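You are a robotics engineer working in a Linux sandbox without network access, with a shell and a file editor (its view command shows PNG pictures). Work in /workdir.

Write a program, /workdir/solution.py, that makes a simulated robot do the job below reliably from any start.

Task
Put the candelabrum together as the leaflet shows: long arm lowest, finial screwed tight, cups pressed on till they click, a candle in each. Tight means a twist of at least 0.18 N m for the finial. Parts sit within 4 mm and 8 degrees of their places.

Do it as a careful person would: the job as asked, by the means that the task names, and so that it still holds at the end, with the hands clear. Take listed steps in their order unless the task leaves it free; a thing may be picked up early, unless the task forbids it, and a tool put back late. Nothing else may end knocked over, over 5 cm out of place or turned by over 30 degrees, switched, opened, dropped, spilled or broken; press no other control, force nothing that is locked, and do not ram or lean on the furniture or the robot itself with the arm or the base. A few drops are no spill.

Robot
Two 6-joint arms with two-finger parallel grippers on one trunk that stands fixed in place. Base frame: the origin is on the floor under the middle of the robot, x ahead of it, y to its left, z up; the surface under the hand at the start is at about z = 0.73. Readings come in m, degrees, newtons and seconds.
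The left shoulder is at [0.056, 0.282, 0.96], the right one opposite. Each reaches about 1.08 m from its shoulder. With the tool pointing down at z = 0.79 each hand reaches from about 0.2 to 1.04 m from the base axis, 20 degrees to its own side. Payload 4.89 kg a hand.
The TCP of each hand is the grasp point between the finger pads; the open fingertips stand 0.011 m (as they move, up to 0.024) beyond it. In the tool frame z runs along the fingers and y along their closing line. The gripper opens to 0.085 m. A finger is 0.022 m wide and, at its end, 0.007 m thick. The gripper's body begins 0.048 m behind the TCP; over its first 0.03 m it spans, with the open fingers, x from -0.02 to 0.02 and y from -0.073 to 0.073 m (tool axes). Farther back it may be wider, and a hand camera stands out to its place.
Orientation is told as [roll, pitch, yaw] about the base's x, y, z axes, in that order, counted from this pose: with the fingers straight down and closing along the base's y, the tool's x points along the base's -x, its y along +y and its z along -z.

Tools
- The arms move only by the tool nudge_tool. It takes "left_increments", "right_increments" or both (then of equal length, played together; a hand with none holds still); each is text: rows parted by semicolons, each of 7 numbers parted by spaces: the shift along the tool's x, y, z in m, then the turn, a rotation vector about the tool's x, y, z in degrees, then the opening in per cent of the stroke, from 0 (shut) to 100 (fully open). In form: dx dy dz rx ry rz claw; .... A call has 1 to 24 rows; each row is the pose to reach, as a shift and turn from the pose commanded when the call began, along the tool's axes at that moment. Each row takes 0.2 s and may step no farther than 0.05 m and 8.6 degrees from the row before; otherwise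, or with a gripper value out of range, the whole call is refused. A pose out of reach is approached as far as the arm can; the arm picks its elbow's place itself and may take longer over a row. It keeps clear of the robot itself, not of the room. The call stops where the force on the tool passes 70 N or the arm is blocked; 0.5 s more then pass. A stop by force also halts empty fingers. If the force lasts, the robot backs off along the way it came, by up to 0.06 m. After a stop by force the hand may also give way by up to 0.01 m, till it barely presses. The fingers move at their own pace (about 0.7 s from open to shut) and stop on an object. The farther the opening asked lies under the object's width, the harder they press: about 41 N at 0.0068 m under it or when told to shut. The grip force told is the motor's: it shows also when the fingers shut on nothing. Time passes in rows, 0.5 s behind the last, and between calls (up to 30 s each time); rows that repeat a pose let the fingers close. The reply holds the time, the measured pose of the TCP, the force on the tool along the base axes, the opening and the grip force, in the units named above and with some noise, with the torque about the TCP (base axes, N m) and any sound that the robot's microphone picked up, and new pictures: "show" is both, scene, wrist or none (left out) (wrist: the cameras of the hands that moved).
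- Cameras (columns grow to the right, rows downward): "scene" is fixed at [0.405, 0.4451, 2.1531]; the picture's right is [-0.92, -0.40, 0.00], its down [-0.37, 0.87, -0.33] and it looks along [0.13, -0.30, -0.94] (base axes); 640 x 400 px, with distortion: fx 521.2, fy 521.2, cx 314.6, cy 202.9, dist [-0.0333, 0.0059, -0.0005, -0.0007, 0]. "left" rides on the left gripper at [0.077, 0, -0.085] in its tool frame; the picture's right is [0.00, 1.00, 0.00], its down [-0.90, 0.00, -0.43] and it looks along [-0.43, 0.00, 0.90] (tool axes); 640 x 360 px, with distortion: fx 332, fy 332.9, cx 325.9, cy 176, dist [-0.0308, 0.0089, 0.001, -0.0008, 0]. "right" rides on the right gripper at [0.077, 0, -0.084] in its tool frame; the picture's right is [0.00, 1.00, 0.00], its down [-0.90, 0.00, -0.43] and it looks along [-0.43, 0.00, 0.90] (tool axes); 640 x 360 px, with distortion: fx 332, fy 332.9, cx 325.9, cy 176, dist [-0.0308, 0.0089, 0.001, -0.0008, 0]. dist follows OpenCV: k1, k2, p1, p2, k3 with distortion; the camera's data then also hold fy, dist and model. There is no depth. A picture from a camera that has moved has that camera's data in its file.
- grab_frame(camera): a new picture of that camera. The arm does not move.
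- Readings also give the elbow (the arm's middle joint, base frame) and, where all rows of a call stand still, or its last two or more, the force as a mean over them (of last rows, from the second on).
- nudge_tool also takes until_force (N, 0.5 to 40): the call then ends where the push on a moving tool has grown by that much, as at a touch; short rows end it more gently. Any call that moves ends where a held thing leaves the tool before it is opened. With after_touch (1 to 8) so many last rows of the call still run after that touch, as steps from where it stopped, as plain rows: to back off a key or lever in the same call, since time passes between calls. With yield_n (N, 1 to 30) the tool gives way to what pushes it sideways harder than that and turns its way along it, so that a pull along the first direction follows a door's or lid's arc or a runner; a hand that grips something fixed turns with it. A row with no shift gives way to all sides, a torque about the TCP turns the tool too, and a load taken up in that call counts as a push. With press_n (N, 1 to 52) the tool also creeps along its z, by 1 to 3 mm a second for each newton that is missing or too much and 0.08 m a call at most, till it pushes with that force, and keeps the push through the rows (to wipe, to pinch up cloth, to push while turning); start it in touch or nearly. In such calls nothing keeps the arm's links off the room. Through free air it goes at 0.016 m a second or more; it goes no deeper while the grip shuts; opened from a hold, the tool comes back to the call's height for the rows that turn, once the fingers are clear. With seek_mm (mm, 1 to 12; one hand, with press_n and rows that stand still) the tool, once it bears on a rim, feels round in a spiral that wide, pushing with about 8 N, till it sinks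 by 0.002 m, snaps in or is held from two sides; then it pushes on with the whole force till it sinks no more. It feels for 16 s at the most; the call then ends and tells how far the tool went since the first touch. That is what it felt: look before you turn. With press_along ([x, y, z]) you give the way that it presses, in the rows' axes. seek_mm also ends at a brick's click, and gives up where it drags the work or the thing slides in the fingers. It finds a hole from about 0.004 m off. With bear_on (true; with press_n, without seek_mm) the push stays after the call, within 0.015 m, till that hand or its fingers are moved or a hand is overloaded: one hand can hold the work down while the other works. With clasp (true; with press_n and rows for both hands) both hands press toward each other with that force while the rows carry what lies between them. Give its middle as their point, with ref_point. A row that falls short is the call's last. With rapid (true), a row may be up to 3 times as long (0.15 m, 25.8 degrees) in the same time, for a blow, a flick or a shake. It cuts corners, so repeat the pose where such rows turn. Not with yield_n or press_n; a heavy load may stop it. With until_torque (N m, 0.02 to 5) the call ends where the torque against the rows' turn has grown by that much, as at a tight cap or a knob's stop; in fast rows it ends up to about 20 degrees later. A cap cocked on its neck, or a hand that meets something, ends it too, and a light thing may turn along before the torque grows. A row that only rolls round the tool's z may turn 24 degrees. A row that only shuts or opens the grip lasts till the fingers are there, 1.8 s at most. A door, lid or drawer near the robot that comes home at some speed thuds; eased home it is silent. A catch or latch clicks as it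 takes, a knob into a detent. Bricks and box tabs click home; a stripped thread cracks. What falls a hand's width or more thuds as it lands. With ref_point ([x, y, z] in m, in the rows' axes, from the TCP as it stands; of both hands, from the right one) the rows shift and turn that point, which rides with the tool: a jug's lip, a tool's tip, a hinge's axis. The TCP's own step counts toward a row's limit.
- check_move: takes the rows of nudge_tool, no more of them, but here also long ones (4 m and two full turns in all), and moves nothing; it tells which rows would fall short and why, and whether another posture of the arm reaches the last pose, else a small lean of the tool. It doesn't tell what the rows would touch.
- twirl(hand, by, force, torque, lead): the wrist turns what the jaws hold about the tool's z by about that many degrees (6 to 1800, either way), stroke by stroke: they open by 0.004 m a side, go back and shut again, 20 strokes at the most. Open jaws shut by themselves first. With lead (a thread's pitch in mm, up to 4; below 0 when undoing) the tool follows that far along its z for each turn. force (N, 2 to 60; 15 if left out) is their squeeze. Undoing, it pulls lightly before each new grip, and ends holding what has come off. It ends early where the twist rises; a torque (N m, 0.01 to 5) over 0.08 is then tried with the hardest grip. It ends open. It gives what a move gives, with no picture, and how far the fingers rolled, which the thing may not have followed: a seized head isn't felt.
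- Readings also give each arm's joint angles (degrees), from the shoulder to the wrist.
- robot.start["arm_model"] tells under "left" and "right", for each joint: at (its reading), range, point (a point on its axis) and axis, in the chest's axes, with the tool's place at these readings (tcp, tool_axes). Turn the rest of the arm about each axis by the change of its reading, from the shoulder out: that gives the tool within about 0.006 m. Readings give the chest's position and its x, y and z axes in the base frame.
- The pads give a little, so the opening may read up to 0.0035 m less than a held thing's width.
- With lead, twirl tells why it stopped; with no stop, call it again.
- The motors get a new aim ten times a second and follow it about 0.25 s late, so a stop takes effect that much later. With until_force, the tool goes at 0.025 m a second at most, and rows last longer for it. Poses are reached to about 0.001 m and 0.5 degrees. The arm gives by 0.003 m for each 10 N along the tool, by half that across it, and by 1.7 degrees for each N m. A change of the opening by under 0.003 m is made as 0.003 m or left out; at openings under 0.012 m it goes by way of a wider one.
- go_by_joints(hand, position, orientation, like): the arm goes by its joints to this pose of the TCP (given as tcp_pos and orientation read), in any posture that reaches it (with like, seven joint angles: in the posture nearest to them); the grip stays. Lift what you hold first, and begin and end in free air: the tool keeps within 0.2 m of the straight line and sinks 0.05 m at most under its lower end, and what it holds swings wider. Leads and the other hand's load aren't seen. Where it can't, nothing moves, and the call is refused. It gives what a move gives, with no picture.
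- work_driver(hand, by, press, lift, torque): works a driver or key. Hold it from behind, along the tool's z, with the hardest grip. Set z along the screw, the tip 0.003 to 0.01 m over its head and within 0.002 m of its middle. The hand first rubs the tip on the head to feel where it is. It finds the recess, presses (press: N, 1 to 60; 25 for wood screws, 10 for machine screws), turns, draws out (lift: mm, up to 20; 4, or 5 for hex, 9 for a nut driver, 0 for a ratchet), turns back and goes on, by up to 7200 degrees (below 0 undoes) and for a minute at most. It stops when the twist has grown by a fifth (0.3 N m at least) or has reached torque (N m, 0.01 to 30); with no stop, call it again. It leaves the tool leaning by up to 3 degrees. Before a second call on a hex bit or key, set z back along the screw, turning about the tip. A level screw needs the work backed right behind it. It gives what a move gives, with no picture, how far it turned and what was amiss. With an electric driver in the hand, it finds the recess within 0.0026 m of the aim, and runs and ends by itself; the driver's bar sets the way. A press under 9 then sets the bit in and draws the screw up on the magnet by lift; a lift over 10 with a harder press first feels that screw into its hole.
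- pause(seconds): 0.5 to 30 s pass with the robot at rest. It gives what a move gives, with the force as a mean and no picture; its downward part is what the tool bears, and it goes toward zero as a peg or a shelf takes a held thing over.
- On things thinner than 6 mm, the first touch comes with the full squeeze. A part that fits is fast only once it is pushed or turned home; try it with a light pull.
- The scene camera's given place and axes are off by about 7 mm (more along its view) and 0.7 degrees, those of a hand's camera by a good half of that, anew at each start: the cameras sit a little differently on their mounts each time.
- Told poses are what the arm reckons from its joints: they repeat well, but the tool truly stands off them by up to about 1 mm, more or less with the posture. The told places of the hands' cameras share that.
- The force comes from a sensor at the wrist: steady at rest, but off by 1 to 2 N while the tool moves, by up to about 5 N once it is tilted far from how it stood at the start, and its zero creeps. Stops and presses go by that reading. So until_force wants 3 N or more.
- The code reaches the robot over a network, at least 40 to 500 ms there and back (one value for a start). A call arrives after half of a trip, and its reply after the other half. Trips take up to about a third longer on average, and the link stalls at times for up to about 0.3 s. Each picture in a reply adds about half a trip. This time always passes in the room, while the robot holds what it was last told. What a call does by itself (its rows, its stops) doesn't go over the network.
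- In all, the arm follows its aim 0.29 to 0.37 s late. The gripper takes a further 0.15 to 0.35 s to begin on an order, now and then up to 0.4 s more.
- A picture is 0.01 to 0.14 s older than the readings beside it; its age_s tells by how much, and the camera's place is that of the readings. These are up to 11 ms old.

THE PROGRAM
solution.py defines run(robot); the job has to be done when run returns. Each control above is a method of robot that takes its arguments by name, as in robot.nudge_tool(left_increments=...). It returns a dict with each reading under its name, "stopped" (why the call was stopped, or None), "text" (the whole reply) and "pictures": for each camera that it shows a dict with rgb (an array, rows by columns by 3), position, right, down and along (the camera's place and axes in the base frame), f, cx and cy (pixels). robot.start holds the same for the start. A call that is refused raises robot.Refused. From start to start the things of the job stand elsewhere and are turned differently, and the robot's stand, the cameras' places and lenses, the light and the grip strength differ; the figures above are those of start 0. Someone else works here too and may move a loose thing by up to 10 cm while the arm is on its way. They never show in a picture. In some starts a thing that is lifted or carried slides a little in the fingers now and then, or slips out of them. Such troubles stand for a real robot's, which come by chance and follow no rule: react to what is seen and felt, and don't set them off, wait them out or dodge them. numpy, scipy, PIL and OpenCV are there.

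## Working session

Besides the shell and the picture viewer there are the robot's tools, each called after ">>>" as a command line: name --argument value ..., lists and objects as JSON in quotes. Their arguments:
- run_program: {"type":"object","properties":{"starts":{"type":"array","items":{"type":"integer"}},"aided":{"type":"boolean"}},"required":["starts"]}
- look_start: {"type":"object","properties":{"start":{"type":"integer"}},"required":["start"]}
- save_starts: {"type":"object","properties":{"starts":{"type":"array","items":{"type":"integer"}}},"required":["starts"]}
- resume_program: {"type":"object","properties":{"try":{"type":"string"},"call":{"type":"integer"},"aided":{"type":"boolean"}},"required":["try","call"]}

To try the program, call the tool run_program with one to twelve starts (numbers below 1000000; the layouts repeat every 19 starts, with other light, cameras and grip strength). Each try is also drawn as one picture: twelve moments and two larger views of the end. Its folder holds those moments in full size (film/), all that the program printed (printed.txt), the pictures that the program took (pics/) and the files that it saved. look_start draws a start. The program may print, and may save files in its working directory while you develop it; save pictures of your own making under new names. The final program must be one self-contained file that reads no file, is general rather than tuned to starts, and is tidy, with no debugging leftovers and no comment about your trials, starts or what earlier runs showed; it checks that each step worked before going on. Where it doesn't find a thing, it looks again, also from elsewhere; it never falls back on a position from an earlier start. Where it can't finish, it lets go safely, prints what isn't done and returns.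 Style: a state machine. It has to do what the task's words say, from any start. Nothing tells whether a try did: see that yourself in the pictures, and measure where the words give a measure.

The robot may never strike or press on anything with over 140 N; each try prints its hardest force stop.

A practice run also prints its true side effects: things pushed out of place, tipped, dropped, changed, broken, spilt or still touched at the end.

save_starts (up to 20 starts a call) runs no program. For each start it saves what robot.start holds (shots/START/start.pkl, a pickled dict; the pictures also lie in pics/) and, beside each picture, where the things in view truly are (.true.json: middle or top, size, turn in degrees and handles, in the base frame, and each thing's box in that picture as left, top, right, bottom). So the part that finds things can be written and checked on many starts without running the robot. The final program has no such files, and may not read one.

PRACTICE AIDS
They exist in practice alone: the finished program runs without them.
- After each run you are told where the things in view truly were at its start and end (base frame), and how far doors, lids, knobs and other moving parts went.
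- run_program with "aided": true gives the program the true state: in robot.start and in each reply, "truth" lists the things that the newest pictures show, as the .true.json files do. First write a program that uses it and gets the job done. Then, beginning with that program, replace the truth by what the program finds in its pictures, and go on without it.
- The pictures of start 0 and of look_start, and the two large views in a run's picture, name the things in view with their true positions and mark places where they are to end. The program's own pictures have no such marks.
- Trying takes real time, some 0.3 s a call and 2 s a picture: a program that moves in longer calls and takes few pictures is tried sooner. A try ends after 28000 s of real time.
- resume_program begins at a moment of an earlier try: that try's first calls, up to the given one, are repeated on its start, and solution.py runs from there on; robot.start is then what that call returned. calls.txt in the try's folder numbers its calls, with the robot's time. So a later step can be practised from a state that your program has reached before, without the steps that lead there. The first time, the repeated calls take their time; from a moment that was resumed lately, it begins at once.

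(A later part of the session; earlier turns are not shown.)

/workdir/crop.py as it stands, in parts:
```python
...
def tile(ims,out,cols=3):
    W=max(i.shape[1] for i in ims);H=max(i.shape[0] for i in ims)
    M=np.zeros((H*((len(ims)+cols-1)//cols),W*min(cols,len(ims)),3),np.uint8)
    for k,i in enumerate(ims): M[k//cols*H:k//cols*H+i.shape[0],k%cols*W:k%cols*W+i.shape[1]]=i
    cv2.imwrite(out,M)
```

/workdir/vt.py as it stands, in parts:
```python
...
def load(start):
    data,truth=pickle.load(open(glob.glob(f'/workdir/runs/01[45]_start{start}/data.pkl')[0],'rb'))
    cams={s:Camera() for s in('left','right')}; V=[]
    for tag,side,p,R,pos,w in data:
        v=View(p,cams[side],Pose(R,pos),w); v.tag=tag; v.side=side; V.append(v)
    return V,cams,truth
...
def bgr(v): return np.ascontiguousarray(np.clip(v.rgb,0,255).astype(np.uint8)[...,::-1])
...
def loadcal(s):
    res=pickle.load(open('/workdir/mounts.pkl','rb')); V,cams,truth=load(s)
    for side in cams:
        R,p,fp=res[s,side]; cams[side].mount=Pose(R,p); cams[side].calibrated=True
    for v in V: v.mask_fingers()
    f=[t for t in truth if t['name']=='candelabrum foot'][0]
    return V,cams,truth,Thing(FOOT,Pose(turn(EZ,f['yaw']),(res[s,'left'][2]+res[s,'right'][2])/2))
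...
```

```bash
cd /workdir && cat dev/p2_view.py dev/p3_parts.py
```

```text
# ---------------------------------------------------------------- pictures

def ramp(values, low, high):
    return np.clip((values - low) / (high - low), 0, 1).astype(np.float32)


def sample(image, pixels):
    """Bilinear samples of an image at an array of (column, row) pairs."""
    pixels = np.asarray(pixels, np.float32)
    count = pixels.size // 2
    grid = np.zeros((count // 256 + 1, 256, 2), np.float32)
    grid.reshape(-1, 2)[:count] = pixels.reshape(-1, 2)
    out = cv2.remap(image, grid, None, cv2.INTER_LINEAR, borderMode=cv2.BORDER_REPLICATE)
    return out.reshape((-1,) + image.shape[2:])[:count].reshape(pixels.shape[:-1] + image.shape[2:])


class Camera:
    """A hand's camera. Its mount is the correction to the place that the robot tells."""

    def __init__(self):
        self.mount = Pose()
        self.calibrated = False


class View:
    """One undistorted picture of a hand's camera, with the tool's pose and opening at the time."""

    def __init__(self, picture, camera, tool, opening):
        self.camera, self.tool, self.opening = camera, tool, opening
        u, _, vt = np.linalg.svd(np.column_stack([picture[k] for k in ("right", "down", "along")]))
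        self.told = Pose(u @ vt, picture["position"])
        self.K = np.array([[picture["f"], 0, picture["cx"]],
                           [0, picture.get("fy", picture["f"]), picture["cy"]], [0, 0, 1.0]])
        raw = np.asarray(picture["rgb"], np.float32)
        self.size = raw.shape[1::-1]
        lens = np.array(picture.get("dist", np.zeros(5)), float)
        grid = cv2.initUndistortRectifyMap(self.K, lens, None, self.K, self.size, cv2.CV_32FC1)
        straight = cv2.remap(raw, *grid, cv2.INTER_CUBIC, borderMode=cv2.BORDER_REPLICATE)
        self.rgb = cv2.GaussianBlur(straight, (0, 0), 0.6)
        self.maps = self.materials()
        self.mask_fingers()

    @property
    def pose(self):
        return self.told @ self.camera.mount

    def mask_fingers(self):
        """Marks where the picture shows the room: neither the fingers nor the border."""
        fingers = np.zeros(self.size[::-1], np.uint8)
        for corners in gripper_shape(round(self.opening / MM)).corners[:10]:
            outline = cv2.convexHull(np.round(self.project(self.tool(corners))).astype(np.int32))
            cv2.fillConvexPoly(fingers, outline, 1)
        margin = 5 if self.camera.calibrated else 45
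        self.free = 1 - cv2.dilate(fingers, np.ones((margin, margin), np.uint8)).astype(np.float32)
        self.free[[0, 1, -2, -1]] = self.free[:, [0, 1, -2, -1]] = 0

    def materials(self):
        """Maps from 0 to 1 of how much each pixel looks like each material."""
        some = self.rgb.reshape(-1, 3)[::11]
        top, low = some.max(1), some.min(1)
        grey = some[(top > 50) & (top < 230) & (top - low < 0.3 * top)]
        if len(grey) < 50:
            grey = np.full((1, 3), 120.0)
        white = np.median(grey / grey[:, 1:2], axis=0)
        r, g, b = cv2.split((self.rgb / white).astype(np.float32))
        yellow, red = (g - b) / (g + b + 8), (r - g) / (r + g + 8)
        light = g / float(np.median(grey[:, 1]))
        glare = ramp(self.rgb[..., :2].min(2), 215, 245)
        self.yellow, self.red, self.light = yellow, red, light
        soft = cv2.GaussianBlur(yellow, (0, 0), 0.8)
        return {"brass": np.maximum(ramp(yellow, 0.10, 0.36) * ramp(yellow - red, -0.05, 0.1), glare),
                "black": 1 - ramp(light, 0.25, 0.85),
                "wax": ramp(soft, 0.025, 0.07) * ramp(-soft, -0.26, -0.17) * ramp(-red, -0.15, -0.08)
                * ramp(light, 0.3, 0.5),
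                "table": ramp(-np.abs(soft), -0.08, -0.05) * ramp(-np.abs(red), -0.09, -0.06)
                * ramp(light, 0.35, 0.5)}

    def project(self, points):
        q = self.pose.inverse()(points)
        xy = np.clip(q[..., :2] / np.maximum(q[..., 2:], 1e-3), -3, 3)
        return xy * self.K.diagonal()[:2] + self.K[:2, 2]

    def rays(self, pixels):
        xy = (np.asarray(pixels, float) - self.K[:2, 2]) / self.K.diagonal()[:2]
        d = np.concatenate([xy, np.ones(xy.shape[:-1] + (1,))], -1) @ self.pose.R.T
        return d / np.linalg.norm(d, axis=-1, keepdims=True)

    def shows(self, pixels):
        return sample(self.free, pixels) > 0.99


class Contour:
    """The edge points of a shape that a view shows, with their pixels and outward normals."""

    def __init__(self, shape, pose, view, others=(), on_fingers=False):
        self.shape, self.view = shape, view
        eye = view.pose.p
        self.scale = view.K[0, 0] / norm(eye - pose((shape.low + shape.high) / 2))
        stride = max(1, round(2.5 / (self.scale * shape.spacing)))
        points, across, outline = shape.seen_from(pose.inverse()(eye), stride)
        points, across = pose(points), across @ pose.R.T
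        pixels = view.project(points)
        keep = view.shows(pixels) | on_fingers
        depth = np.linalg.norm(points - eye, axis=1)
        beside = points + across * MM - eye
        beside /= np.linalg.norm(beside, axis=1, keepdims=True)
        for other, place in others:
            line = place((other.low + other.high) / 2) - eye
            near = keep & (np.linalg.norm(np.cross(beside, line), axis=1) < norm(other.high - other.low) / 2)
            if near.any():
                hit = other.entry(place.inverse()(eye), beside[near] @ place.R)
                keep[near] &= hit > depth[near] - 3 * MM
                outline[near] &= np.isinf(hit) | (other.colour != shape.colour)
        self.points, self.pixels, self.outline = points[keep], pixels[keep], outline[keep]
        normals = view.project(self.points + across[keep] * 1e-4) - self.pixels
        self.normals = normals / (np.linalg.norm(normals, axis=1, keepdims=True) + 1e-12)

    def measure(self, span):
        """How far along each normal the picture's edge lies (pixels), and how much to trust it."""
        steps = np.arange(-round(2 * span) - 5, round(2 * span) + 6) / 2
        line = self.pixels[:, None] + steps[:, None] * self.normals[:, None]
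        rgb = sample(self.view.rgb, line)
        slope = np.linalg.norm(rgb[:, 6:-4] - rgb[:, 4:-6], axis=2)
        like = sample(self.view.maps[self.shape.colour], line)
        drop = np.clip((like[:, 2:-8] - like[:, 10:] + like[:, :-10] - like[:, 9:-1]) / 2, 0, 1)
        strength = slope / (slope + 12) * np.where(self.outline[:, None], drop, 0.4)
        offsets = steps[5:-5]
        strength[:, [0, -1]] = 0
        strength[:, 1:-1] *= (slope[:, 1:-1] >= slope[:, :-2]) & (slope[:, 1:-1] > slope[:, 2:])
        best = np.clip((strength * np.exp(-0.5 * (offsets / span) ** 2)).argmax(1), 1, len(offsets) - 2)
        rows = np.arange(len(best))
        a, b, c = (slope[rows, best + k] for k in (-1, 0, 1))
        found = offsets[best] + np.clip(0.25 * (c - a) / np.maximum(2 * b - a - c, 1e-6), -0.25, 0.25)
        return found, np.where(strength[rows, best] > 0.08, strength[rows, best], 0)

    def sensitivity(self):
        """How each offset changes with a shift of its point, in the camera's axes; and the points there."""
        q = self.view.pose.inverse()(self.points)
        g = self.normals * self.view.K.diagonal()[:2] / q[:, 2:]
        return np.c_[g, -(g * q[:, :2]).sum(1) / q[:, 2]], q


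# ---------------------------------------------------------------- the gripper and the parts

CAMERA_IN_TOOL = Pose(np.column_stack([EY, unit([-0.903, 0, -0.429]), unit([-0.429, 0, 0.903])]),
                      [0.078, 0, -0.085])
FULL_OPENING = 0.085


def fingertip(opening):
    """How far the fingertips stand beyond the TCP."""
    return math.sqrt(0.057 ** 2 - (opening / 2 - 0.0052) ** 2) - 0.0327


@functools.lru_cache(maxsize=None)
def gripper_shape(opening_mm):
    """The gripper with its camera and the wrist, in the tool's frame."""
    half, tip = opening_mm / 2, fingertip(opening_mm * MM) / MM
    shape = Shape("black", spacing=12)
    finger = [(11, half, half + 7, tip - 38, tip),
              (9, half + 6, half + 14, tip - 38, tip - 5),
              (15, half, half + 18, tip - 48, tip - 34),
              (15, half, half + 36, tip - 58, tip - 41),
              (20, 0.4 * half + 5, half / 2 + 55, -56, tip - 56),
              (20, 0, 73, -82, -48)]
    for side, (x, y0, y1, z0, z1) in itertools.product((-1, 1), finger):
        shape.box((-x, side * y0, z0), (x, side * y1, z1))
    shape.box((-16, -44, -104), (16, 44, -82)).box((-58, -17, -120), (-31, 17, -83))
    shape.box((62, -17, -117), (100, 17, -83)).box((36, -7, -130), (70, 7, -103))
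    return shape.lathe([(65, -300), (65, -195), (40, -175), (40, -103)]).done()


def pad_shape(opening_mm):
    """The finger pads, with only those edges that stand against the room."""
    half, tip = opening_mm / 2 + 0.15, fingertip(opening_mm * MM) / MM - 0.15
    shape = Shape("black")
    for side in (-1, 1):
        shape.box((-11.1, side * half, tip - 37), (11.1, side * (half + 6.6), tip))
    shape.edges = []
    for y in (-half, half):
        shape.line((-7, y, tip), (7, y, tip)).line((-11.1, y, tip - 4), (-11.1, y, tip - 30))
    return shape.done()


class Kind:
    """A sort of part. Its frame has z along its axis and the origin in its bottom face.

    Each rest is a way it may lie: its tilt about its y axis and the step of the headings to try."""

    def __init__(self, name, pieces, rests, width=0.0, floor=4.0):
        self.name, self.pieces, self.rests, self.width = name, [p.done() for p in pieces], rests, width * MM
        self.floor = floor * MM
        self.hull = np.vstack([piece.hull for piece in self.pieces])
        low, high = self.hull.min(0), self.hull.max(0)
        self.middle, self.radius = (low + high) / 2, norm(high - low) / 2

    def distance(self, points):
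        return np.min([piece.distance(points) for piece in self.pieces], axis=0)

    def cloud(self):
        """Points all over the part."""
        low, high = self.hull.min(0), self.hull.max(0)
        grid = lattice(*(np.linspace(a, b, round((b - a) / (5 * MM)) + 1) for a, b in zip(low, high)))
        return np.vstack([grid[self.distance(grid) < 0.5 * MM], self.hull[::4]])


class Thing:
    """A part and where it is."""

    def __init__(self, kind, pose, score=0.0):
        self.kind, self.pose, self.score = kind, pose, score

    @property
    def middle(self):
        return self.pose(self.kind.middle)

    @property
    def bottom(self):
        return float(self.pose(self.kind.hull)[:, 2].min())

    @property
    def tilt(self):
        return angle_between(self.pose.z, EZ)


def arm_kind(name, span, height):
    """A cross arm: a hub with a square hole and two rods that bend up to a flange and a peg."""
    shape = Shape().box((-15.7, -15.7, 0), (15.7, 15.7, 14)).square(6.9, 6.9, 14)
    for side in (-1, 1):
        bend = [(side * (span - 11.3 * (1 - math.sin(t))), 0, 7 + 11.3 * (1 - math.cos(t)))
                for t in np.radians([0, 30, 60, 90])]
        shape.tube([(side * 15.7, 0, 7), *bend, (side * span, 0, height - 22)], 4.4)
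        shape.lathe([(6.3, height - 22), (11, height - 16), (11, height - 12), (3.9, height - 12),
                     (3.9, height - 1), (2.9, height)], side * span, creases=(2, 5))
    kind = Kind(name, [shape], [(0, 3), (12, 3)], width=32)
    kind.flanges = [np.array([side * span, 0, height - 12]) * MM for side in (-1, 1)]
    return kind


FOOT = Kind("foot", [
    Shape("black").lathe([(65.3, 0), (65.8, 22), (59, 25.4)], creases=(1, 2)),
    Shape().lathe([(29.6, 25), (28.1, 30), (11, 37), (9, 43), (13.4, 50), (13.4, 53), (9, 60), (17.1, 66),
                   (17.1, 70.2)], creases=(1, 8))
    .box((-5.75, -5.75, 70), (5.75, 5.75, 97.5)).lathe([(3.9, 97.5), (3.9, 109), (3.1, 110)], creases=(2,))],
    [(0, 360)])
SHANK = Shape().box((-5.75, -5.75, 70), (5.75, 5.75, 97.5)).done()
LONG_ARM = arm_kind("long arm", 105, 46)
SHORT_ARM = arm_kind("short arm", 68, 56)
FINIAL = Kind("finial", [
    Shape().lathe([(10.7, 0), (14.1, 4.5), (14.1, 15.6), (5.3, 23), (7.5, 29.5), (2.2, 41)])],
    [(0, 360), (90, 15), (113, 15)], width=28)
PAN = Kind("drip pan", [
    Shape().lathe([(14, 0), (22.7, 3), (22.7, 7)], creases=(0, 2))
    .ring((0, 0, 2.1), 13.2, Shape.SUNK).ring((0, 0, 2.1), 4.6, Shape.SUNK)],
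    [(0, 360), (180, 360)], width=45, floor=12)
CUP = Kind("cup", [
    Shape().lathe([(9.4, 0), (9.4, 12), (14.4, 16), (14.4, 36)], creases=(0, 3))
    .ring((0, 0, 36), 12).ring((0, 0, 0), 4.6)],
    [(0, 360), (90, 15), (72, 15), (180, 360)], width=28.6)
CANDLE = Kind("candle", [
    Shape("wax").lathe([(10.2, 0), (10.2, 30), (10.2, 50), (10.2, 70), (10.2, 90), (3, 100)])],
    [(0, 360), (90, 6)], width=20.2)
LOOSE_KINDS = (LONG_ARM, SHORT_ARM, PAN, CUP, FINIAL, CANDLE)
```

```bash
cd /workdir && cat dev/p4_fit.py dev/p5_hand.py
```

```text
# ---------------------------------------------------------------- finding and measuring parts

def contours(things, views, around=()):
    solids = [(piece, thing.pose) for thing in (*things, *around) for piece in thing.kind.pieces]
    own = sum(len(thing.kind.pieces) for thing in things)
    found = (Contour(*solids[k], view, solids[:k] + solids[k + 1:]) for view in views for k in range(own))
    return [contour for contour in found if len(contour.points)]


def agreement(things, views, around=()):
    """The share of the things' outline, as far as it is in view, that lies on an edge of the pictures."""
    good = total = 0.0
    for contour in contours(things, views, around):
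        limit = max(1.2, 0.6 * MM * contour.scale)
        offsets, trust = contour.measure(2 * limit)
        weight = np.where(contour.outline, 1.0, 0.3)
        good += weight @ (ramp(trust, 0.05, 0.25) * np.exp(-0.5 * (offsets / limit) ** 2))
        total += weight.sum()
    return good / (total + 4)


def fit(things, views, give, spans, around=(), axes=np.eye(3), focus=None, camera=None):
    """Moves the things, as one body, till their edges lie on those of the pictures.

    give is how far they may be off along and about the axes (mm, degrees), spans how far edges are
    sought in each round (mm). Edges near the focus count most. A camera's mount is fitted along with them."""
    mount_give = (4, 4, 4, 1, 1, 1) if camera else (1e-6,) * 6
    spread = np.r_[give, mount_give] * np.tile(np.repeat([MM, math.radians(1)], 3), 2)
    moved = np.zeros(12)
    for span in spans:
        pivot = things[0].middle if focus is None else focus
        seen = contours(things, views, around)
        pads = [Contour(pad_shape(v.opening / MM), v.tool, v, on_fingers=True) for v in views if camera]
        rows = []
        for contour in seen + pads:
            reach = max(1.5, span * MM * contour.scale)
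            offsets, trust = contour.measure(reach)
            g, q = contour.sensitivity()
            pull = g @ contour.view.pose.R.T * (contour not in pads)
            if focus is not None:
                trust = trust / (1 + ((contour.points - focus) ** 2).sum(1) / (50 * MM) ** 2)
            rows.append(np.c_[pull @ axes, np.cross(contour.points - pivot, pull) @ axes, -g, -np.cross(q, g),
                              offsets, trust, np.full(len(g), reach)])
        if not rows:
            break
        table = np.vstack(rows)
        J, (offsets, trust, reach) = table[:, :12] * spread, table[:, 12:].T
        step = np.zeros(12)
        for share in (1, 0.5, 0.3, 0.3):
            weight = 0.3 * trust / (1 + ((offsets - J @ step) / (share * reach)) ** 2) / (0.3 * reach)
            step = np.linalg.solve(J.T @ (J * weight[:, None]) + np.eye(12), J.T @ (weight * offsets) - moved)
        moved += step
        step *= spread
        R = cv2.Rodrigues(axes @ step[3:6])[0]
        for thing in things:
            thing.pose = thing.pose.turned(R, pivot).shifted(axes @ step[:3])
        if camera:
            camera.mount = camera.mount.stepped(step[6:])


class TopView:
    """Level slices through a region. Each cell tells how much it looks like a material in the views."""

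    CELL, LAYER = 2 * MM, 4 * MM

    def __init__(self, views, low, high):
        self.views, self.low = views, np.array(low[:2])
        self.size = tuple(np.ceil((np.array(high[:2]) - self.low) / self.CELL).astype(int))
        pixels = [lattice(np.arange(view.size[1]), np.arange(view.size[0]))[:, ::-1] for view in views]
        self.weights = [(np.maximum(-view.rays(px)[:, 2], 0) ** 3).reshape(view.free.shape).astype(np.float32)
                        * view.free for view, px in zip(views, pixels)]
        self.slices = {}

    def slice(self, material, layer):
        if (material, layer) not in self.slices:
            total = np.zeros((*self.size[::-1], 2), np.float32)
            for view, weight in zip(self.views, self.weights):
                origin = np.r_[self.low, layer * self.LAYER] - view.pose.p
                warp = view.K @ view.pose.R.T @ np.column_stack([self.CELL * EX, self.CELL * EY, origin])
                total += cv2.warpPerspective(cv2.merge([view.maps[material] * weight, weight]), warp, self.size,
                                             flags=cv2.INTER_LINEAR | cv2.WARP_INVERSE_MAP)
            self.slices[material, layer] = total[..., 0] / (total[..., 1] + 0.02)
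        return self.slices[material, layer]

    def mean(self, material, places, probes):
        """The mean, for each place (x, y), over the probes (shift in x and y, height)."""
        total = np.zeros(len(places))
        layers = np.round(probes[:, 2] / self.LAYER).astype(int)
        for layer in set(layers):
            cells = (places[:, None] + probes[layers == layer, :2] - self.low) / self.CELL
            total += sample(self.slice(material, layer), cells).sum(1)
        return total / len(probes)

    def matches(self, kind, tilt, step, floor):
        """Likely poses of a part that rests so on this floor, with their scores, best first."""
        shape, rest = kind.pieces[0], turn(EY, tilt)
        middle = rest @ kind.middle
        lift = EZ * (floor - (kind.hull @ rest.T)[:, 2].min()) - flat(middle)
        points, across, outline = shape.seen_from(rest.T @ (middle + 10 * EZ))
        some = np.flatnonzero(outline)[::max(1, outline.sum() // 50)]
        inner, outer = ((points[some] + across[some] * by * MM) @ rest.T + lift for by in (-2.5, 3.5))
        core = inner[np.argsort(np.linalg.norm(inner[:, :2], axis=1))[:6]]
        layer = self.slice(shape.colour, round(core[:, 2].mean() / self.LAYER))
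        reach = 2 * round(norm(core[0, :2]) / self.CELL) + 1
        near = cv2.blur(layer, (reach + 2, reach + 2)) > 0.25
        places = np.argwhere(near)[:, ::-1] * self.CELL + self.low
        if not len(places):
            return []
        yaws = range(0, 360, step)
        scores = np.array([self.mean(shape.colour, places, inner @ turn(EZ, yaw).T)
                           - self.mean(shape.colour, places, outer @ turn(EZ, yaw).T) for yaw in yaws])
        found = []
        while len(found) < 12 and scores.max() > 0.25:
            k, at = np.unravel_index(scores.argmax(), scores.shape)
            spin = turn(EZ, yaws[k])
            found.append(Thing(kind, Pose(spin @ rest, spin @ lift + flat(places[at])), scores[k, at]))
            alike = np.abs(wrap(np.array(yaws) - yaws[k])) < 60
            scores[np.ix_(alike, np.linalg.norm(places - places[at], axis=1) < 0.7 * kind.radius)] = 0
        return found


def shank_heading(foot, views):
    """The heading of the square shank's faces that lays its edges best on those in the views."""
    yaws = np.arange(45, 135, 1.0)
    scores = np.zeros(len(yaws))
    for view in views:
        seen = Thing(FOOT, foot.pose)
        fit([seen], [view], (1.5, 1.5, 0.3, 0, 0, 0), (1.5, 1), focus=foot.pose([0, 0, 80 * MM]))
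        for k, yaw in enumerate(yaws):
            contour = Contour(SHANK, Pose(turn(EZ, yaw), seen.pose.p), view)
            sides = [sample(view.rgb, contour.pixels + by * contour.normals) for by in (-0.8, 0.8)]
            slope = np.linalg.norm(sides[0] - sides[1], axis=1)
            scores[k] += (slope / (slope + 25)).sum() / (len(slope) + 4)
    return float(yaws[np.argmax(gaussian_filter1d(scores, 2, mode="wrap"))])


def clearest(views, thing, count):
    """The views that show most of a thing, and from nearest."""
    points = thing.pose(thing.kind.hull[::len(thing.kind.hull) // 40])
    worth = [view.shows(view.project(points)).mean() ** 2 / norm(view.pose.p - thing.middle) ** 2 for view in views]
    return [views[k] for k in np.argsort(worth)[::-1][:count] if worth[k] > 0.15 * max(worth)]


def overlap(a, b):
    """Whether two things claim the same space."""
    if norm(a.middle - b.middle) > a.kind.radius + b.kind.radius:
        return False
    small, large = sorted((a, b), key=lambda thing: thing.kind.radius)
    return (large.kind.distance(large.pose.inverse()(small.pose(small.kind.cloud))) < MM).mean() > 0.1


def detect(views, kinds, low, high, table, known=()):
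    """The loose parts of these kinds that the views show between low and high, apart from the known things."""
    top = TopView(views, np.array(low) - 0.12, np.array(high) + 0.12)
    candidates = []
    for kind in kinds:
        guesses = [thing for tilt, step in kind.rests for thing in top.matches(kind, tilt, step, table + kind.floor)]
        for thing in guesses:
            rivals = [other.score for other in guesses if norm(other.middle - thing.middle) < kind.radius]
            inside = (thing.middle[:2] > low[:2]).all() and (thing.middle[:2] < high[:2]).all()
            if inside and thing.score > 0.7 * max(rivals) and not any(overlap(thing, other) for other in known):
                candidates.append(thing)
    for thing in candidates:
        best = clearest(views, thing, 4)
        fit([thing], best, (5, 5, 6, 8, 8, 8), (6, 4, 3, 2, 1.5, 1), known)
        thing.guess = thing.score
        thing.score = agreement([thing], best, known)
    found = []
    for thing in sorted(candidates, key=lambda thing: -thing.score):
        if not any(overlap(thing, other) for other in (*known, *found)):
            found.append(thing)
    return found, candidates


# ---------------------------------------------------------------- the hands

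class Trouble(Exception):
    """A step did not go as expected."""


class Link:
    """The robot's controls, with the newest readings kept."""

    def __init__(self, robot):
        self.robot = robot
        self.readings = dict(robot.start)

    def call(self, control, **arguments):
        try:
            reply = getattr(self.robot, control)(**arguments)
        except self.robot.Refused as refusal:
            raise Trouble(f"{control} was refused: {refusal}") from None
        self.readings.update(reply)
        return reply


class Hand:
    """One arm. Its aim is the commanded pose, from which the robot counts each move."""

    WRIST_BEHIND, WRIST_LINK, WRIST_ASIDE, LONGEST_STRETCH = 0.242, 0.1, 0.134, 0.808

    def __init__(self, link, side):
        self.link, self.side = link, side
        self.sign = 1 if side == "left" else -1
        self.base = np.array([0.06, 0.42 * self.sign, 0]) + link.readings["chest position"]
        self.camera = Camera()
        self.aim = self.pose
        self.opening = FULL_OPENING

    def reading(self, name):
        return self.link.readings[f"{self.side}_{name}"]

    @property
    def pose(self):
        R = Rotation.from_euler("xyz", self.reading("orientation"), degrees=True).as_matrix()
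        return Pose(R @ POINTING_DOWN, self.reading("tcp_pos"))

    @property
    def width(self):
        return float(np.clip(self.reading("grip_width"), 0, FULL_OPENING))

    def bearing(self, point):
        """The heading of the arm's plane when the wrist is over this point."""
        out = flat(point - self.base)
        return heading(out) + self.sign * math.degrees(math.asin(self.WRIST_ASIDE / max(norm(out), 0.14)))

    def posture(self, pose):
        """How far the arm is stretched and how far the last joint is rolled at this pose."""
        wrist = pose.p - self.WRIST_BEHIND * pose.z
        normal = toward(self.bearing(wrist) + 90)
        link = unit(np.cross(pose.z, normal))
        joint = wrist - self.WRIST_LINK * link - self.base
        return norm(joint - normal * (joint @ normal)), angle_between(-pose.x, link)

    def reaches(self, pose):
        stretch, roll = self.posture(pose)
        return 0.2 < stretch < self.LONGEST_STRETCH and roll < 165

    def line(self, start, goal, shift, angle):
        """Poses from start to goal in steps of at most this shift and angle, turning the way the wrist can."""
        ends = []
        for pose in (start, goal):
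            tilt, bearing = shortest_turn(-EZ, pose.z), self.bearing(pose.p - self.WRIST_BEHIND * pose.z)
            yaw = bearing + wrap(heading(-tilt.T @ pose.x) - bearing)
            ends.append(np.r_[pose.p, Rotation.from_matrix(tilt).as_rotvec(), yaw])
        way = ends[1] - ends[0]
        n = max(1, math.ceil(max(norm(way[:3]) / shift, (math.degrees(norm(way[3:6])) + abs(way[6])) / angle)))
        steps = [ends[0] + way * (k + 1) / n for k in range(n)]
        return [Pose(cv2.Rodrigues(s[3:6])[0] @ tool_axes(s[6]), s[:3]) for s in steps]

    def play(self, poses, **options):
        steps = [self.aim.step_to(pose) for pose in poses]
        claw = 100 * self.opening / FULL_OPENING
        rows = ";".join(" ".join(f"{v:.5f}" for v in (*s[:3], *np.degrees(s[3:]), claw)) for s in steps)
        reply = self.link.call("nudge_tool", **{self.side + "_increments": rows}, show="none", **options)
        self.aim = self.pose if reply["stopped"] or "press_n" in options else poses[-1]
        return reply

    def go(self, goal, pace=0.04, **options):
        """Moves straight to the goal. Returns why it stopped on the way, or None."""
        poses = self.line(self.aim, goal, pace, 7.5)
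        for first in range(0, len(poses), 24):
            stopped = self.play(poses[first:first + 24], **options)["stopped"]
            if stopped:
                return stopped
        return None

    def rest(self, seconds=0.6):
        """Waits till the arm is still and returns the force on the tool."""
        return np.array(self.link.call("pause", seconds=seconds)[self.side + "_mean force"])

    def look(self):
        self.rest()
        picture = self.link.call("grab_frame", camera=self.side)["pictures"][self.side]
        return View(picture, self.camera, self.pose, self.width)
```

```bash
cd /workdir && cat dev/e10.py vt.py t10.py out.sh; cat dev/x_hand.py
```

```text
import pickle
def run(robot):
    link=Link(robot); H={s:Hand(link,s) for s in('left','right')}
    data=[]; T={}
    def shot(h,tag):
        h.rest(); o=link.call('grab_frame',camera=h.side); p=o['pictures'][h.side]
        data.append((tag,h.side,p,h.pose.R,h.pose.p,h.width))
        for t in o['truth']: T[t['name'],tuple(t['centre'])]=t
    def go(h,P):
        s=h.go(P)
        e=h.aim.step_to(h.pose)
        if s or norm(e[:3])>0.003: print('off',h.side,P.p,s,e)
    park=lambda h:Pose(tool_axes(0),[0.42,h.sign*0.55,1.08])
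    for h in H.values(): go(h,Pose(tool_axes(0),[*h.aim.p[:2],1.06])); go(h,park(h))
    for side in('right','left'):
        h=H[side]
        for i,y in enumerate((0.5,0.28,0.06)):
            for x in (0.44,0.61,0.78)[::(-1)**i]:
                go(h,Pose(tool_axes(0),[x,h.sign*y,1.04])); shot(h,'survey')
        f=[t for t in T.values() if t['name']=='candelabrum foot'][0]; c=np.array([*f['centre'][:2],0.73+0.05])
        b=h.bearing(c)
        for yaw,lean,u,v,d in ((0,0,0,-.15,.21),(0,0,.5,-.15,.25),(0,0,-.5,-.15,.25),(0,25,0,0,.26),(-80,0,.35,-.1,.23),(-80,20,-.35,-.1,.24),(-150,0,0,-.1,.22),(80,0,-.35,-.1,.23),(80,20,.35,-.1,.24),(150,0,0,-.1,.22)):
            R=tool_axes(b+yaw,lean,b+180); C=Pose(R)@CAMERA_IN_TOOL
            P=Pose(R,c-d*unit(C.R@[u,v,1])-C.p)
            if h.reaches(P) and P.p[2]>0.885: go(h,P); shot(h,'cal')
            else: print('skip',side,yaw,lean,u,P.p,h.posture(P))
        go(h,Pose(tool_axes(0),[c[0]-0.1,c[1],1.0])); go(h,park(h))
    pickle.dump((data,list(T.values())),open('data.pkl','wb'))
# offline helpers
import pickle,glob,os,sys,json,time
for f in sorted(glob.glob('/workdir/dev/p[1-6]_*.py')): exec(compile(open(f).read(),f,'exec'))
from crop import tile
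np.set_printoptions(precision=3,suppress=True,linewidth=200)
STARTS=[int(f.split('start')[1].split('/')[0]) for f in sorted(glob.glob('/workdir/runs/01[45]_*/data.pkl'))]
def load(start):
    data,truth=pickle.load(open(glob.glob(f'/workdir/runs/01[45]_start{start}/data.pkl')[0],'rb'))
    cams={s:Camera() for s in('left','right')}; V=[]
    for tag,side,p,R,pos,w in data:
        v=View(p,cams[side],Pose(R,pos),w); v.tag=tag; v.side=side; V.append(v)
    return V,cams,truth
def rpy(r,p,y): return Rotation.from_euler('xyz',[r,p,y],degrees=True).as_matrix()@POINTING_DOWN
def snap(run,tag,hand,cam=None):
    p,truth,last=pickle.load(open(glob.glob(f'/workdir/runs/{run:03d}_*/snap_{tag}.pkl')[0],'rb'))
    v=View(p,cam or Camera(),Pose(rpy(*last[hand+'_orientation']),last[hand+'_tcp_pos']),min(.085,last[hand+'_grip_width'])); v.side=hand; v.truth=truth
    return v
def bgr(v): return np.ascontiguousarray(np.clip(v.rgb,0,255).astype(np.uint8)[...,::-1])
def grey(m): return cv2.cvtColor((np.clip(m,0,1)*255).astype(np.uint8),cv2.COLOR_GRAY2BGR)
def overlay(v,things,size=450,pad=15,whole=False):
    cs=[Contour(s,t.pose,v,[(o,u.pose) for u in things for o in u.kind.pieces if o is not s]) for t in things for s in t.kind.pieces]
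    P=np.vstack([c.pixels for c in cs]+[np.zeros((0,2))])
    if len(P)==0: whole=True
    if whole: lo,hi=np.zeros(2,int),np.array(v.size)
    else: lo=np.maximum(P.min(0)-pad,0).astype(int); hi=np.minimum(P.max(0)+pad,v.size).astype(int)
    scale=size/max(hi-lo)
    im=cv2.resize(bgr(v)[lo[1]:hi[1],lo[0]:hi[0]],None,fx=scale,fy=scale,interpolation=cv2.INTER_CUBIC)
    for c in cs:
        for p,o in zip(c.pixels,c.outline):
            q=((p-lo+0.5)*scale-0.5)*16
            cv2.circle(im,(int(q[0]),int(q[1])),14,(0,255,0) if o else (255,255,0),-1,cv2.LINE_AA,4)
    return im
NAMES={'candelabrum foot':'foot','candle cup':'cup','dinner candle':'candle'}
def loadcal(s):
    res=pickle.load(open('/workdir/mounts.pkl','rb')); V,cams,truth=load(s)
    for side in cams:
        R,p,fp=res[s,side]; cams[side].mount=Pose(R,p); cams[side].calibrated=True
    for v in V: v.mask_fingers()
    f=[t for t in truth if t['name']=='candelabrum foot'][0]
    return V,cams,truth,Thing(FOOT,Pose(turn(EZ,f['yaw']),(res[s,'left'][2]+res[s,'right'][2])/2))
def versus(t,truth):
    c=[u for u in truth if NAMES.get(u['name'],u['name'])==t.kind.name]
    u=min(c,key=lambda u:norm(t.middle-u['centre'])); e=(t.middle-u['centre'])*1000
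    if norm(e)>15: return None,'FALSE at %s tilt %.0f'%(t.middle,t.tilt)
    if 'arm' in t.kind.name: dy=wrap(heading(t.pose.x)-u['yaw'],180)
    else: dy=wrap(heading(t.pose.z)+90-u['yaw']) if u['tilt']>20 else 0
    return u,'err %s yaw %.0f tilt %.0f/%d'%(e.round(1),dy,t.tilt,u['tilt'])
from vt import *
for s in map(int,sys.argv[1:]):
    V,cams,truth,foot=loadcal(s); t0=time.time()
    print('==',s,[wrap(shank_heading(foot,[v for v in V if v.tag=='cal' and v.side==h])-heading(foot.pose.x),90) for h in cams],time.time()-t0); t0=time.time()
    sv=[v for v in V if v.tag=='survey']
    found,cand=detect(sv,LOOSE_KINDS,(0.36,-0.65),(1.02,0.65),0.73,[foot]); print(len(cand),'%.1fs'%(time.time()-t0))
    got=[]
    for t in found:
        u,txt=versus(t,truth); got.append(u)
        riv=sorted([(round(float(c.score),2),c.kind.name[:3],round(c.tilt)) for c in cand if c is not t and overlap(c,t) and (c.kind is not t.kind or angle_between(c.pose.z,t.pose.z)>40)],reverse=True)[:2]
        if t.score>0.3 or u: print('  %-10s %.2f (%.2f)'%(t.kind.name,t.score,t.guess),txt,riv)
    print('  missed',[(u['name'],u['centre']) for u in truth if u not in got and u['name']!='candelabrum foot'])
#!/bin/bash
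d=$(ls -d /workdir/runs/* | tail -${1:-1} | head -1); echo $d; cat $d/printed.txt
import pickle
np.set_printoptions(precision=3,suppress=True,linewidth=200)
def tool_axes(yaw,lean=0.0,lean_heading=0.0):
    """lean: the tool's top leans toward lean_heading"""
    return turn(toward(lean_heading+90),lean)@turn(EZ,yaw)@POINTING_DOWN
def split(R):
    tilt=shortest_turn(-EZ,R[:,2]); yaw=heading(-(tilt.T@R)[:,0])
    return Rotation.from_matrix(tilt).as_rotvec(),yaw
def tip(o): return math.sqrt(0.057**2-(o/2-0.0052)**2)-0.0327
class H:
    state={}
    def __init__(s,robot,side):
        s.r=robot; s.side=side; H.state.update(robot.start); s.opening=min(0.085,s.get('grip_width')); 
        if s.get('grip_force')>5: s.opening=0.0
        s.aim=s.pose
    def get(s,k): return H.state[s.side+'_'+k]
    @property
    def pose(s): return Pose(Rotation.from_euler('xyz',s.get('orientation'),degrees=True).as_matrix()@POINTING_DOWN,s.get('tcp_pos'))
    def call(s,name,**k):
        o=getattr(s.r,name)(**k); H.state.update(o)
        extra=[l for l in o['text'].split('\n') if not l.startswith(('left_','right_','chest','clock','left joints','right joints'))]
        if extra and name!='grab_frame': print('   >>',name,[e[:260] for e in extra])
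        return o
    def rows(s,steps,show='none',**k):
        t=';'.join(' '.join('%.5f'%v for v in np.r_[r[:3],np.degrees(r[3:6]),s.opening/0.085*100]) for r in steps)
        o=s.call('nudge_tool',**{s.side+'_increments':t},show=show,**k)
        s.aim=s.pose if (o['stopped'] or 'press_n' in k or 'yield_n' in k) else s.aim.stepped(steps[-1])
        return o
    def go(s,goal,opening=None,step=0.045,rstep=8,hold=0,**k):
        if opening is not None: s.opening=opening
        while True:
            a=s.aim; (t0,y0),(t1,y1)=split(a.R),split(goal.R)
            n=max(1,math.ceil(max(norm(goal.p-a.p)/step,(np.degrees(norm(t1-t0))+abs(y1-y0))/rstep)))
            m=min(n,20)
            P=[Pose(Rotation.from_rotvec(t0+(t1-t0)*i/n).as_matrix()@turn(EZ,y0+(y1-y0)*i/n)@POINTING_DOWN,a.p+(goal.p-a.p)*i/n) for i in range(1,m+1)]
            o=s.rows([a.step_to(p) for p in P+[P[-1]]*hold],**k)
            if m==n or o['stopped']: return o
    def fine(s,goal):
        s.go(goal)
        for i in range(2):
            s.call('pause',seconds=0.7); e=s.aim.step_to(s.pose)
            if norm(e[:3])<0.0008 and norm(e[3:])<0.006: break
            print('  fine',e[:3]*1000,np.degrees(e[3:])); s.aim=s.aim.stepped(e*.7); s.go(goal)
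    def by(s,d,step=0.045,hold=0,**k): return s.go(s.aim.shifted(np.array(d,float)),step=step,hold=hold,**k)
    def grip(s,o):
        s.opening=o; s.rows([np.zeros(6)]); print('  grip',o,'->',s.get('grip_width'),s.get('grip_force'))
    def show(s,tag=''):
        print(tag,'t',H.state['clock'],s.pose.p*1000,s.get('orientation'),'F',s.get('force'),'T',s.get('wrist_torque'),'w',s.get('grip_width'),s.get('grip_force'),'j',s.get('joint angles'))
    def snap(s,tag,cam=None):
        s.call('pause',seconds=0.7); cam=cam or s.side
        o=s.r.grab_frame(camera=cam); p=o['pictures'][cam]
        pickle.dump((p,o.get('truth'),{k:v for k,v in H.state.items() if k not in('pictures','truth')}),open(f'snap_{tag}.pkl','wb'))
        cv2.imwrite(f'snap_{tag}.png',p['rgb'][...,::-1]); return o
def truth(o,name):
    for t in o.get('truth') or []:
        if t['name']==name: print('   truth',name,t['centre'],t['yaw'],t['tilt'])

def stand(R,base,a,rad,ac,hc,spot,phi=58,name=''):
    """lying part with origin base, axis a -> stand it at spot"""
    h=unit(-EZ+a*a[2]); ph=math.radians(phi)
    z=-math.cos(ph)*a+math.sin(ph)*h; x=math.sin(ph)*a+math.cos(ph)*h
    G=Pose(axes_along(z,x),base+ac*a+hc*h-z*tip(2*rad))
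    print('grasp',G.p,split(G.R))
    R.go(G.shifted(EZ*0.15),2*rad+0.016); R.go(G.stepped([0,0,-0.04,0,0,0])); R.fine(G); R.grip(0.015); R.show('g')
    held=R.pose.inverse()@Pose(axes_along(a),base)
    R.by([0,0,0.16]); R.snap(name+'held')
    Rt=tool_axes(-90,phi,-90); T=Pose(Rt,spot-Rt@held.p)
    R.go(T.shifted(EZ*0.16)); R.show('above'); R.fine(T.shifted(EZ*0.01)); R.go(T.shifted(-EZ*0.004),step=0.002,until_force=4); R.show('set'); print('dz',R.pose.p[2]-T.p[2])
    R.grip(2*rad+0.014); R.go(R.aim.stepped([0,0,-0.03,0,0,0]).shifted(EZ*0.04)); o=R.snap(name+'stood'); truth(o,name[:-1]); R.by([0,0,0.05])
```

View /workdir/start0/pics/000_scene.png

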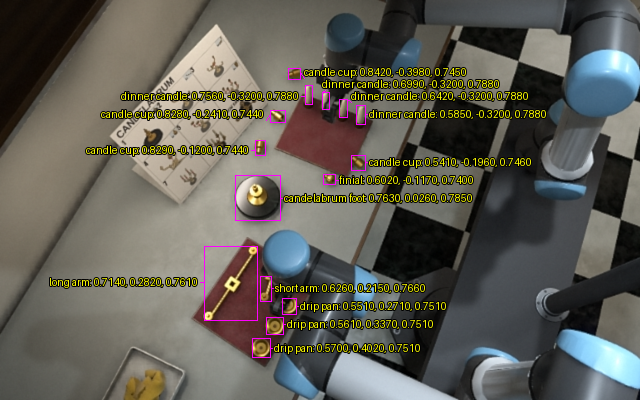

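```bash
cd /workdir && ls runs runs/012* runs/012*/pics | head -80; cat dev/e7.py dev/e8.py dev/e6.py dev/e3.py; cat mont.py crop.py; python3 - <<'E'
from vt import *
V,cams,truth=load(100)
for t in truth: print(t)
E
```

```text
runs:
002_start1
003_start3
004_start3
005_start3
006_start3
007_start3
008_start3
009_start3
010_start3
011_start3
012_start3
013_start3
014_start100
014_start101
014_start102
015_start103
015_start104
015_start105
015_start106
015_start108
015_start109
015_start111
015_start112
015_start114

runs/012_start3:
calls.txt
film
film.png
pics
printed.txt
snap_all.pkl
snap_all.png
snap_candle_above.pkl
snap_candle_above.png
snap_candleheld.pkl
snap_candleheld.png
snap_candleon.pkl
snap_candleon.png
snap_candleover.pkl
snap_candleover.png
snap_cupon.pkl
snap_cupon.png
solution.py

runs/012_start3/pics:
337_right.json
337_right.png
353_right.json
353_right.png
358_right.json
358_right.png
373_right.json
373_right.png
382_right.json
382_right.png
398_right.json
398_right.png
402_right.json
402_right.png
def run(robot):
    L,R=H(robot,'left'),H(robot,'right')
    F=np.array([0.650,-0.0605,0.73]); yaw=75
    peg=F+toward(yaw+180)*.105+EZ*.1061
    c=np.array([0.570,-0.561,0.73])
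    G=Pose(tool_axes(0),c+EZ*(0.016+tip(.0287)))
    R.go(G.shifted(EZ*.12),0.046); R.go(G.shifted(EZ*.03)); R.fine(G); R.grip(0.0); R.show('cup')
    R.by([0,0,0.16]); R.snap('cupheld')
    T=Pose(tool_axes(yaw-90),peg+EZ*(0.016+tip(.0287)))
    R.go(T.shifted(EZ*.06)); R.fine(T.shifted(EZ*.015)); R.snap('cupover')
    R.go(T.shifted(-EZ*.003),step=0.002,until_force=4); R.show('touch'); print('dz',R.pose.p[2]-T.p[2])
    for i in range(14):
        R.by([0,0,-0.001],hold=3); o=R.call('pause',seconds=0.5); print(i,'dz %.1f'%((R.pose.p[2]-T.p[2])*1000),R.pose.p*1000,R.get('orientation'),o['right_mean force'],R.get('wrist_torque'))
        q=robot.grab_frame(camera='right'); 
        for n in('candle cup','candelabrum foot'):
            for t in q['truth']:
                if t['name']==n and t['centre'][2]>0.77: print('     ',n,t['centre'],t['tilt'])
        if o['right_mean force'][2]>32: break
    R.snap('pressed')
def run(robot):
    L,R=H(robot,'left'),H(robot,'right')
    F=np.array([0.650,-0.061,0.73]); yaw=76
    peg=F+toward(yaw+180)*.105+EZ*.1061
    R.call('pause',seconds=0.5); R.opening=0.0
    R.aim=R.pose.shifted(-EZ*0.008)
    for i in range(5):
        R.by([0,0,0.0025],hold=3); o=R.call('pause',seconds=0.5); print(i,R.pose.p*1000,R.get('orientation'),o['right_mean force'],R.get('wrist_torque'))
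    R.grip(0.046); R.by([0,0,0.06]); o=R.snap('cupon'); truth(o,'candle cup');truth(o,'candelabrum foot'); R.by([0,0,0.1])
    c=np.array([0.485,-0.42,0.738])
    G=Pose(tool_axes(0),c+EZ*(0.055+tip(.0204)))
    R.go(G.shifted(EZ*.2),0.04); R.go(G.shifted(EZ*.07)); R.snap('candle_above'); R.fine(G); R.grip(0.017); R.show('candle')
    for i in range(3):
        R.by([0,0,0.008],hold=3); o=R.call('pause',seconds=0.5); print(i,R.pose.p*1000,R.get('orientation'),o['right_mean force'],R.get('wrist_torque'))
    R.by([0,0,0.16]); R.snap('candleheld')
    T=Pose(tool_axes(yaw-90),peg+EZ*(0.036+0.055+tip(.0204)))
    R.go(T.shifted(EZ*.03)); R.fine(T.shifted(EZ*.005)); R.snap('candleover')
    R.go(T.shifted(-EZ*.03),step=0.003,until_force=4); R.show('touch'); print('dz',R.pose.p[2]-T.p[2])
    for i in range(5):
        R.by([0,0,-0.001],hold=3); o=R.call('pause',seconds=0.5); print(i,'dz %.1f'%((R.pose.p[2]-T.p[2])*1000),R.pose.p*1000,R.get('orientation'),o['right_mean force'],R.get('wrist_torque'))
    R.by([0,0,0.005]); R.grip(0.04); R.by([0,0,0.08]); o=R.snap('candleon'); truth(o,'dinner candle')
    R.go(Pose(tool_axes(0),[0.5,-0.1,1.1]),0.085); R.snap('all')
def run(robot):
    L,R=H(robot,'left'),H(robot,'right')
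    F=np.array([0.650,-0.0605,0.73]); yaw=75
    R.by([0,0,0.12]); R.go(Pose(tool_axes(0),[0.55,-0.35,1.02]),0.05)
    pegs=[F+toward(yaw+180)*.105+EZ*.104,F+toward(yaw)*.105+EZ*.104]
    pans=[np.array([0.479,0.097,0.748]),np.array([0.480,0.163,0.748])]
    for k in range(2):
        G=Pose(tool_axes(90),pans[k]+EZ*(tip(.045)-0.002))
        L.go(G.shifted(EZ*.18),0.062); L.go(G.shifted(EZ*.03)); L.fine(G); L.grip(0.03); L.show('pan')
        L.by([0,0,0.17]); L.snap(f'panheld{k}')
        T=Pose(tool_axes(yaw),pegs[k]+EZ*(tip(.045)-0.002))
        L.go(T.shifted(EZ*.08)); L.fine(T.shifted(EZ*.025)); L.snap(f'panover{k}')
        L.go(T.shifted(-EZ*.003),step=0.003,until_force=5); L.show('set'); print('dz',L.pose.p[2]-T.p[2])
        L.grip(0.06); L.by([0,0,0.06]); o=L.snap(f'panset{k}'); truth(o,'drip pan'); L.by([0,0,0.06])
    L.go(Pose(tool_axes(0),[0.55,0.3,1.1]))
    # cup
    c=np.array([0.501,-0.244,0.752]); a=toward(9-90)
    G=Pose(tool_axes(-81+180),c+a*0.008+EZ*(tip(.028)-0.011))
    R.go(G.shifted(EZ*.2),0.046); R.go(G.shifted(EZ*.03)); R.fine(G); R.grip(0.015)
    R.by([0,0,0.16]); T=Pose(tool_axes(90),[0.57,-0.56-0.008,0.744+tip(.028)-0.011])
    R.go(T.shifted(EZ*.17)); R.go(T.shifted(EZ*.01)); R.go(T.shifted(-EZ*.004),step=0.002,until_force=4); R.grip(0.046); R.by([0,0,0.08]); o=R.snap('cuplaid'); truth(o,'candle cup')
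    stand(R,np.array([0.57,-0.56+0.018,0.7443]),-EY,0.0143,0.026,0.006,np.array([0.57,-0.56,0.73]),name='candle cup0')
def run(robot):
    b=Bot(robot); h='right'
    np.set_printoptions(precision=2,suppress=True,linewidth=200)
    b.move(h,[0.65,-0.1,0.9])
    o=robot.grab_frame(camera=h); print(list(o.keys()), o['text'][:300])
    c0=o['pictures'][h]['position']
    T=[]
    for i in range(10):
        o=robot.pause(seconds=0.5); T.append(np.r_[np.array(o[h+'_tcp_pos'])*1000,o[h+'_orientation'],o[h+'_force'],o[h+'_wrist_torque'],o[h+'_grip_width']*1000])
    T=np.array(T); print(T.mean(0),T.std(0)); print(o['text'][-600:])
    for i in range(3):
        p=robot.grab_frame(camera=h)['pictures'][h]; print((p['position']-c0)*1000,p['right']*1000,p['along']*1000)
    for d in ([.0005,0,0],[.0005,0,0],[-.0005,0,0],[-.0005,0,0],[0,.0003,0],[0,-.0003,0],[0,0,.001],[0,0,-.001],[.04,0,0],[-.04,0,0],[0,.04,0],[0,-.04,0],[0,0,-.04],[0,0,.04]):
        o=robot.nudge_tool(right_increments='%f %f %f 0 0 0 100'%tuple(d),show='wrist'); p=o['pictures'][h]
        q=robot.pause(seconds=1); p2=robot.grab_frame(camera=h)['pictures'][h]
        print(np.array(d)*1000,np.array(o[h+'_tcp_pos'])*1000-T.mean(0)[:3],(p['position']-c0)*1000,o[h+'_orientation'],'later',(p2['position']-c0)*1000,q[h+'_orientation'],o['clock'])
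import sys
from PIL import Image
def mont(files,out,cols=2,scale=1.0):
    ims=[Image.open(f).convert('RGB') for f in files]
    w=int(max(i.width for i in ims)*scale);h=int(max(i.height for i in ims)*scale)
    rows=(len(ims)+cols-1)//cols
    M=Image.new('RGB',(w*cols,h*rows))
    for k,i in enumerate(ims):
        M.paste(i.resize((int(i.width*scale),int(i.height*scale)),Image.LANCZOS),((k%cols)*w,(k//cols)*h))
    M.save(out)
if __name__=='__main__':
    mont(sys.argv[4:],sys.argv[1],int(sys.argv[2]),float(sys.argv[3]))
import sys,cv2,numpy as np
def crops(items,out,cols=3):
    # items: (file,cx,cy,w,h,scale)
    ims=[]
    for f,cx,cy,w,h,s in items:
        im=cv2.imread(f) if isinstance(f,str) else f
        im=cv2.getRectSubPix(im,(w,h),(int(cx)+(w%2-1)*.5,int(cy)+(h%2-1)*.5))
        ims.append(cv2.resize(im,None,fx=s,fy=s,interpolation=cv2.INTER_CUBIC))
    tile(ims,out,cols)
def tile(ims,out,cols=3):
    W=max(i.shape[1] for i in ims);H=max(i.shape[0] for i in ims)
    M=np.zeros((H*((len(ims)+cols-1)//cols),W*min(cols,len(ims)),3),np.uint8)
    for k,i in enumerate(ims): M[k//cols*H:k//cols*H+i.shape[0],k%cols*W:k%cols*W+i.shape[1]]=i
    cv2.imwrite(out,M)
{'name': 'candelabrum foot', 'centre': [0.756, -0.06, 0.785], 'size': [0.132, 0.132, 0.11], 'yaw': 117.0, 'tilt': 0, 'foot_top_z': [0.73, 0.84]}
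{'name': 'long arm', 'centre': [0.905, 0.111, 0.754], 'size': [0.232, 0.032, 0.046], 'yaw': -76.0, 'tilt': 3, 'foot_top_z': [0.726, 0.783]}
{'name': 'short arm', 'centre': [0.775, 0.178, 0.766], 'size': [0.158, 0.032, 0.056], 'yaw': 70.0, 'tilt': 0, 'foot_top_z': [0.738, 0.794]}
{'name': 'drip pan', 'centre': [0.69, 0.302, 0.751], 'size': [0.045, 0.045, 0.007], 'yaw': -97.0, 'tilt': 0, 'foot_top_z': [0.748, 0.755]}
{'name': 'dinner candle', 'centre': [0.685, -0.42, 0.788], 'size': [0.021, 0.02, 0.1], 'yaw': -90.0, 'tilt': 0, 'foot_top_z': [0.738, 0.838]}
{'name': 'drip pan', 'centre': [0.682, 0.237, 0.751], 'size': [0.045, 0.045, 0.007], 'yaw': -97.0, 'tilt': 0, 'foot_top_z': [0.748, 0.755]}
{'name': 'dinner candle', 'centre': [0.742, -0.42, 0.788], 'size': [0.021, 0.02, 0.1], 'yaw': -90.0, 'tilt': 0, 'foot_top_z': [0.738, 0.838]}
{'name': 'drip pan', 'centre': [0.675, 0.171, 0.751], 'size': [0.045, 0.045, 0.007], 'yaw': -97.0, 'tilt': 0, 'foot_top_z': [0.748, 0.755]}
{'name': 'dinner candle', 'centre': [0.799, -0.42, 0.788], 'size': [0.021, 0.02, 0.1], 'yaw': -90.0, 'tilt': 0, 'foot_top_z': [0.738, 0.838]}
{'name': 'drip pan', 'centre': [0.667, 0.105, 0.751], 'size': [0.045, 0.045, 0.007], 'yaw': -97.0, 'tilt': 0, 'foot_top_z': [0.748, 0.755]}
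{'name': 'dinner candle', 'centre': [0.856, -0.42, 0.788], 'size': [0.021, 0.02, 0.1], 'yaw': -90.0, 'tilt': 0, 'foot_top_z': [0.738, 0.838]}
{'name': 'finial', 'centre': [0.701, -0.293, 0.751], 'size': [0.028, 0.027, 0.041], 'yaw': 92.0, 'tilt': 90, 'foot_top_z': [0.738, 0.765]}
{'name': 'candle cup', 'centre': [0.702, -0.241, 0.752], 'size': [0.029, 0.028, 0.036], 'yaw': -15.0, 'tilt': 90, 'foot_top_z': [0.738, 0.766]}
{'name': 'candle cup', 'centre': [0.913, -0.477, 0.744], 'size': [0.029, 0.028, 0.036], 'yaw': 166.0, 'tilt': 72, 'foot_top_z': [0.721, 0.768]}
{'name': 'candle cup', 'centre': [0.795, -0.308, 0.752], 'size': [0.029, 0.028, 0.036], 'yaw': 136.0, 'tilt': 90, 'foot_top_z': [0.738, 0.766]}
{'name': 'candle cup', 'centre': [0.925, -0.304, 0.744], 'size': [0.029, 0.028, 0.036], 'yaw': 126.0, 'tilt': 90, 'foot_top_z': [0.73, 0.758]}
```

```bash
cd /workdir && python3 - <<'E'
from vt import *
V,cams,truth,foot=loadcal(100)
sv=[v for v in V if v.tag=='survey']
tile([cv2.resize(bgr(v),None,fx=.62,fy=.62,interpolation=cv2.INTER_AREA) for v in sv],'v/a.png',3)
E
python3 mont.py v/b.png 2 1 runs/012*/snap_candle_above.png runs/012*/snap_candleheld.png runs/012*/snap_candleover.png runs/012*/snap_all.png runs/011*/snap_cupover.png runs/010*/snap_panover1.png
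```

```text
(no output)
```

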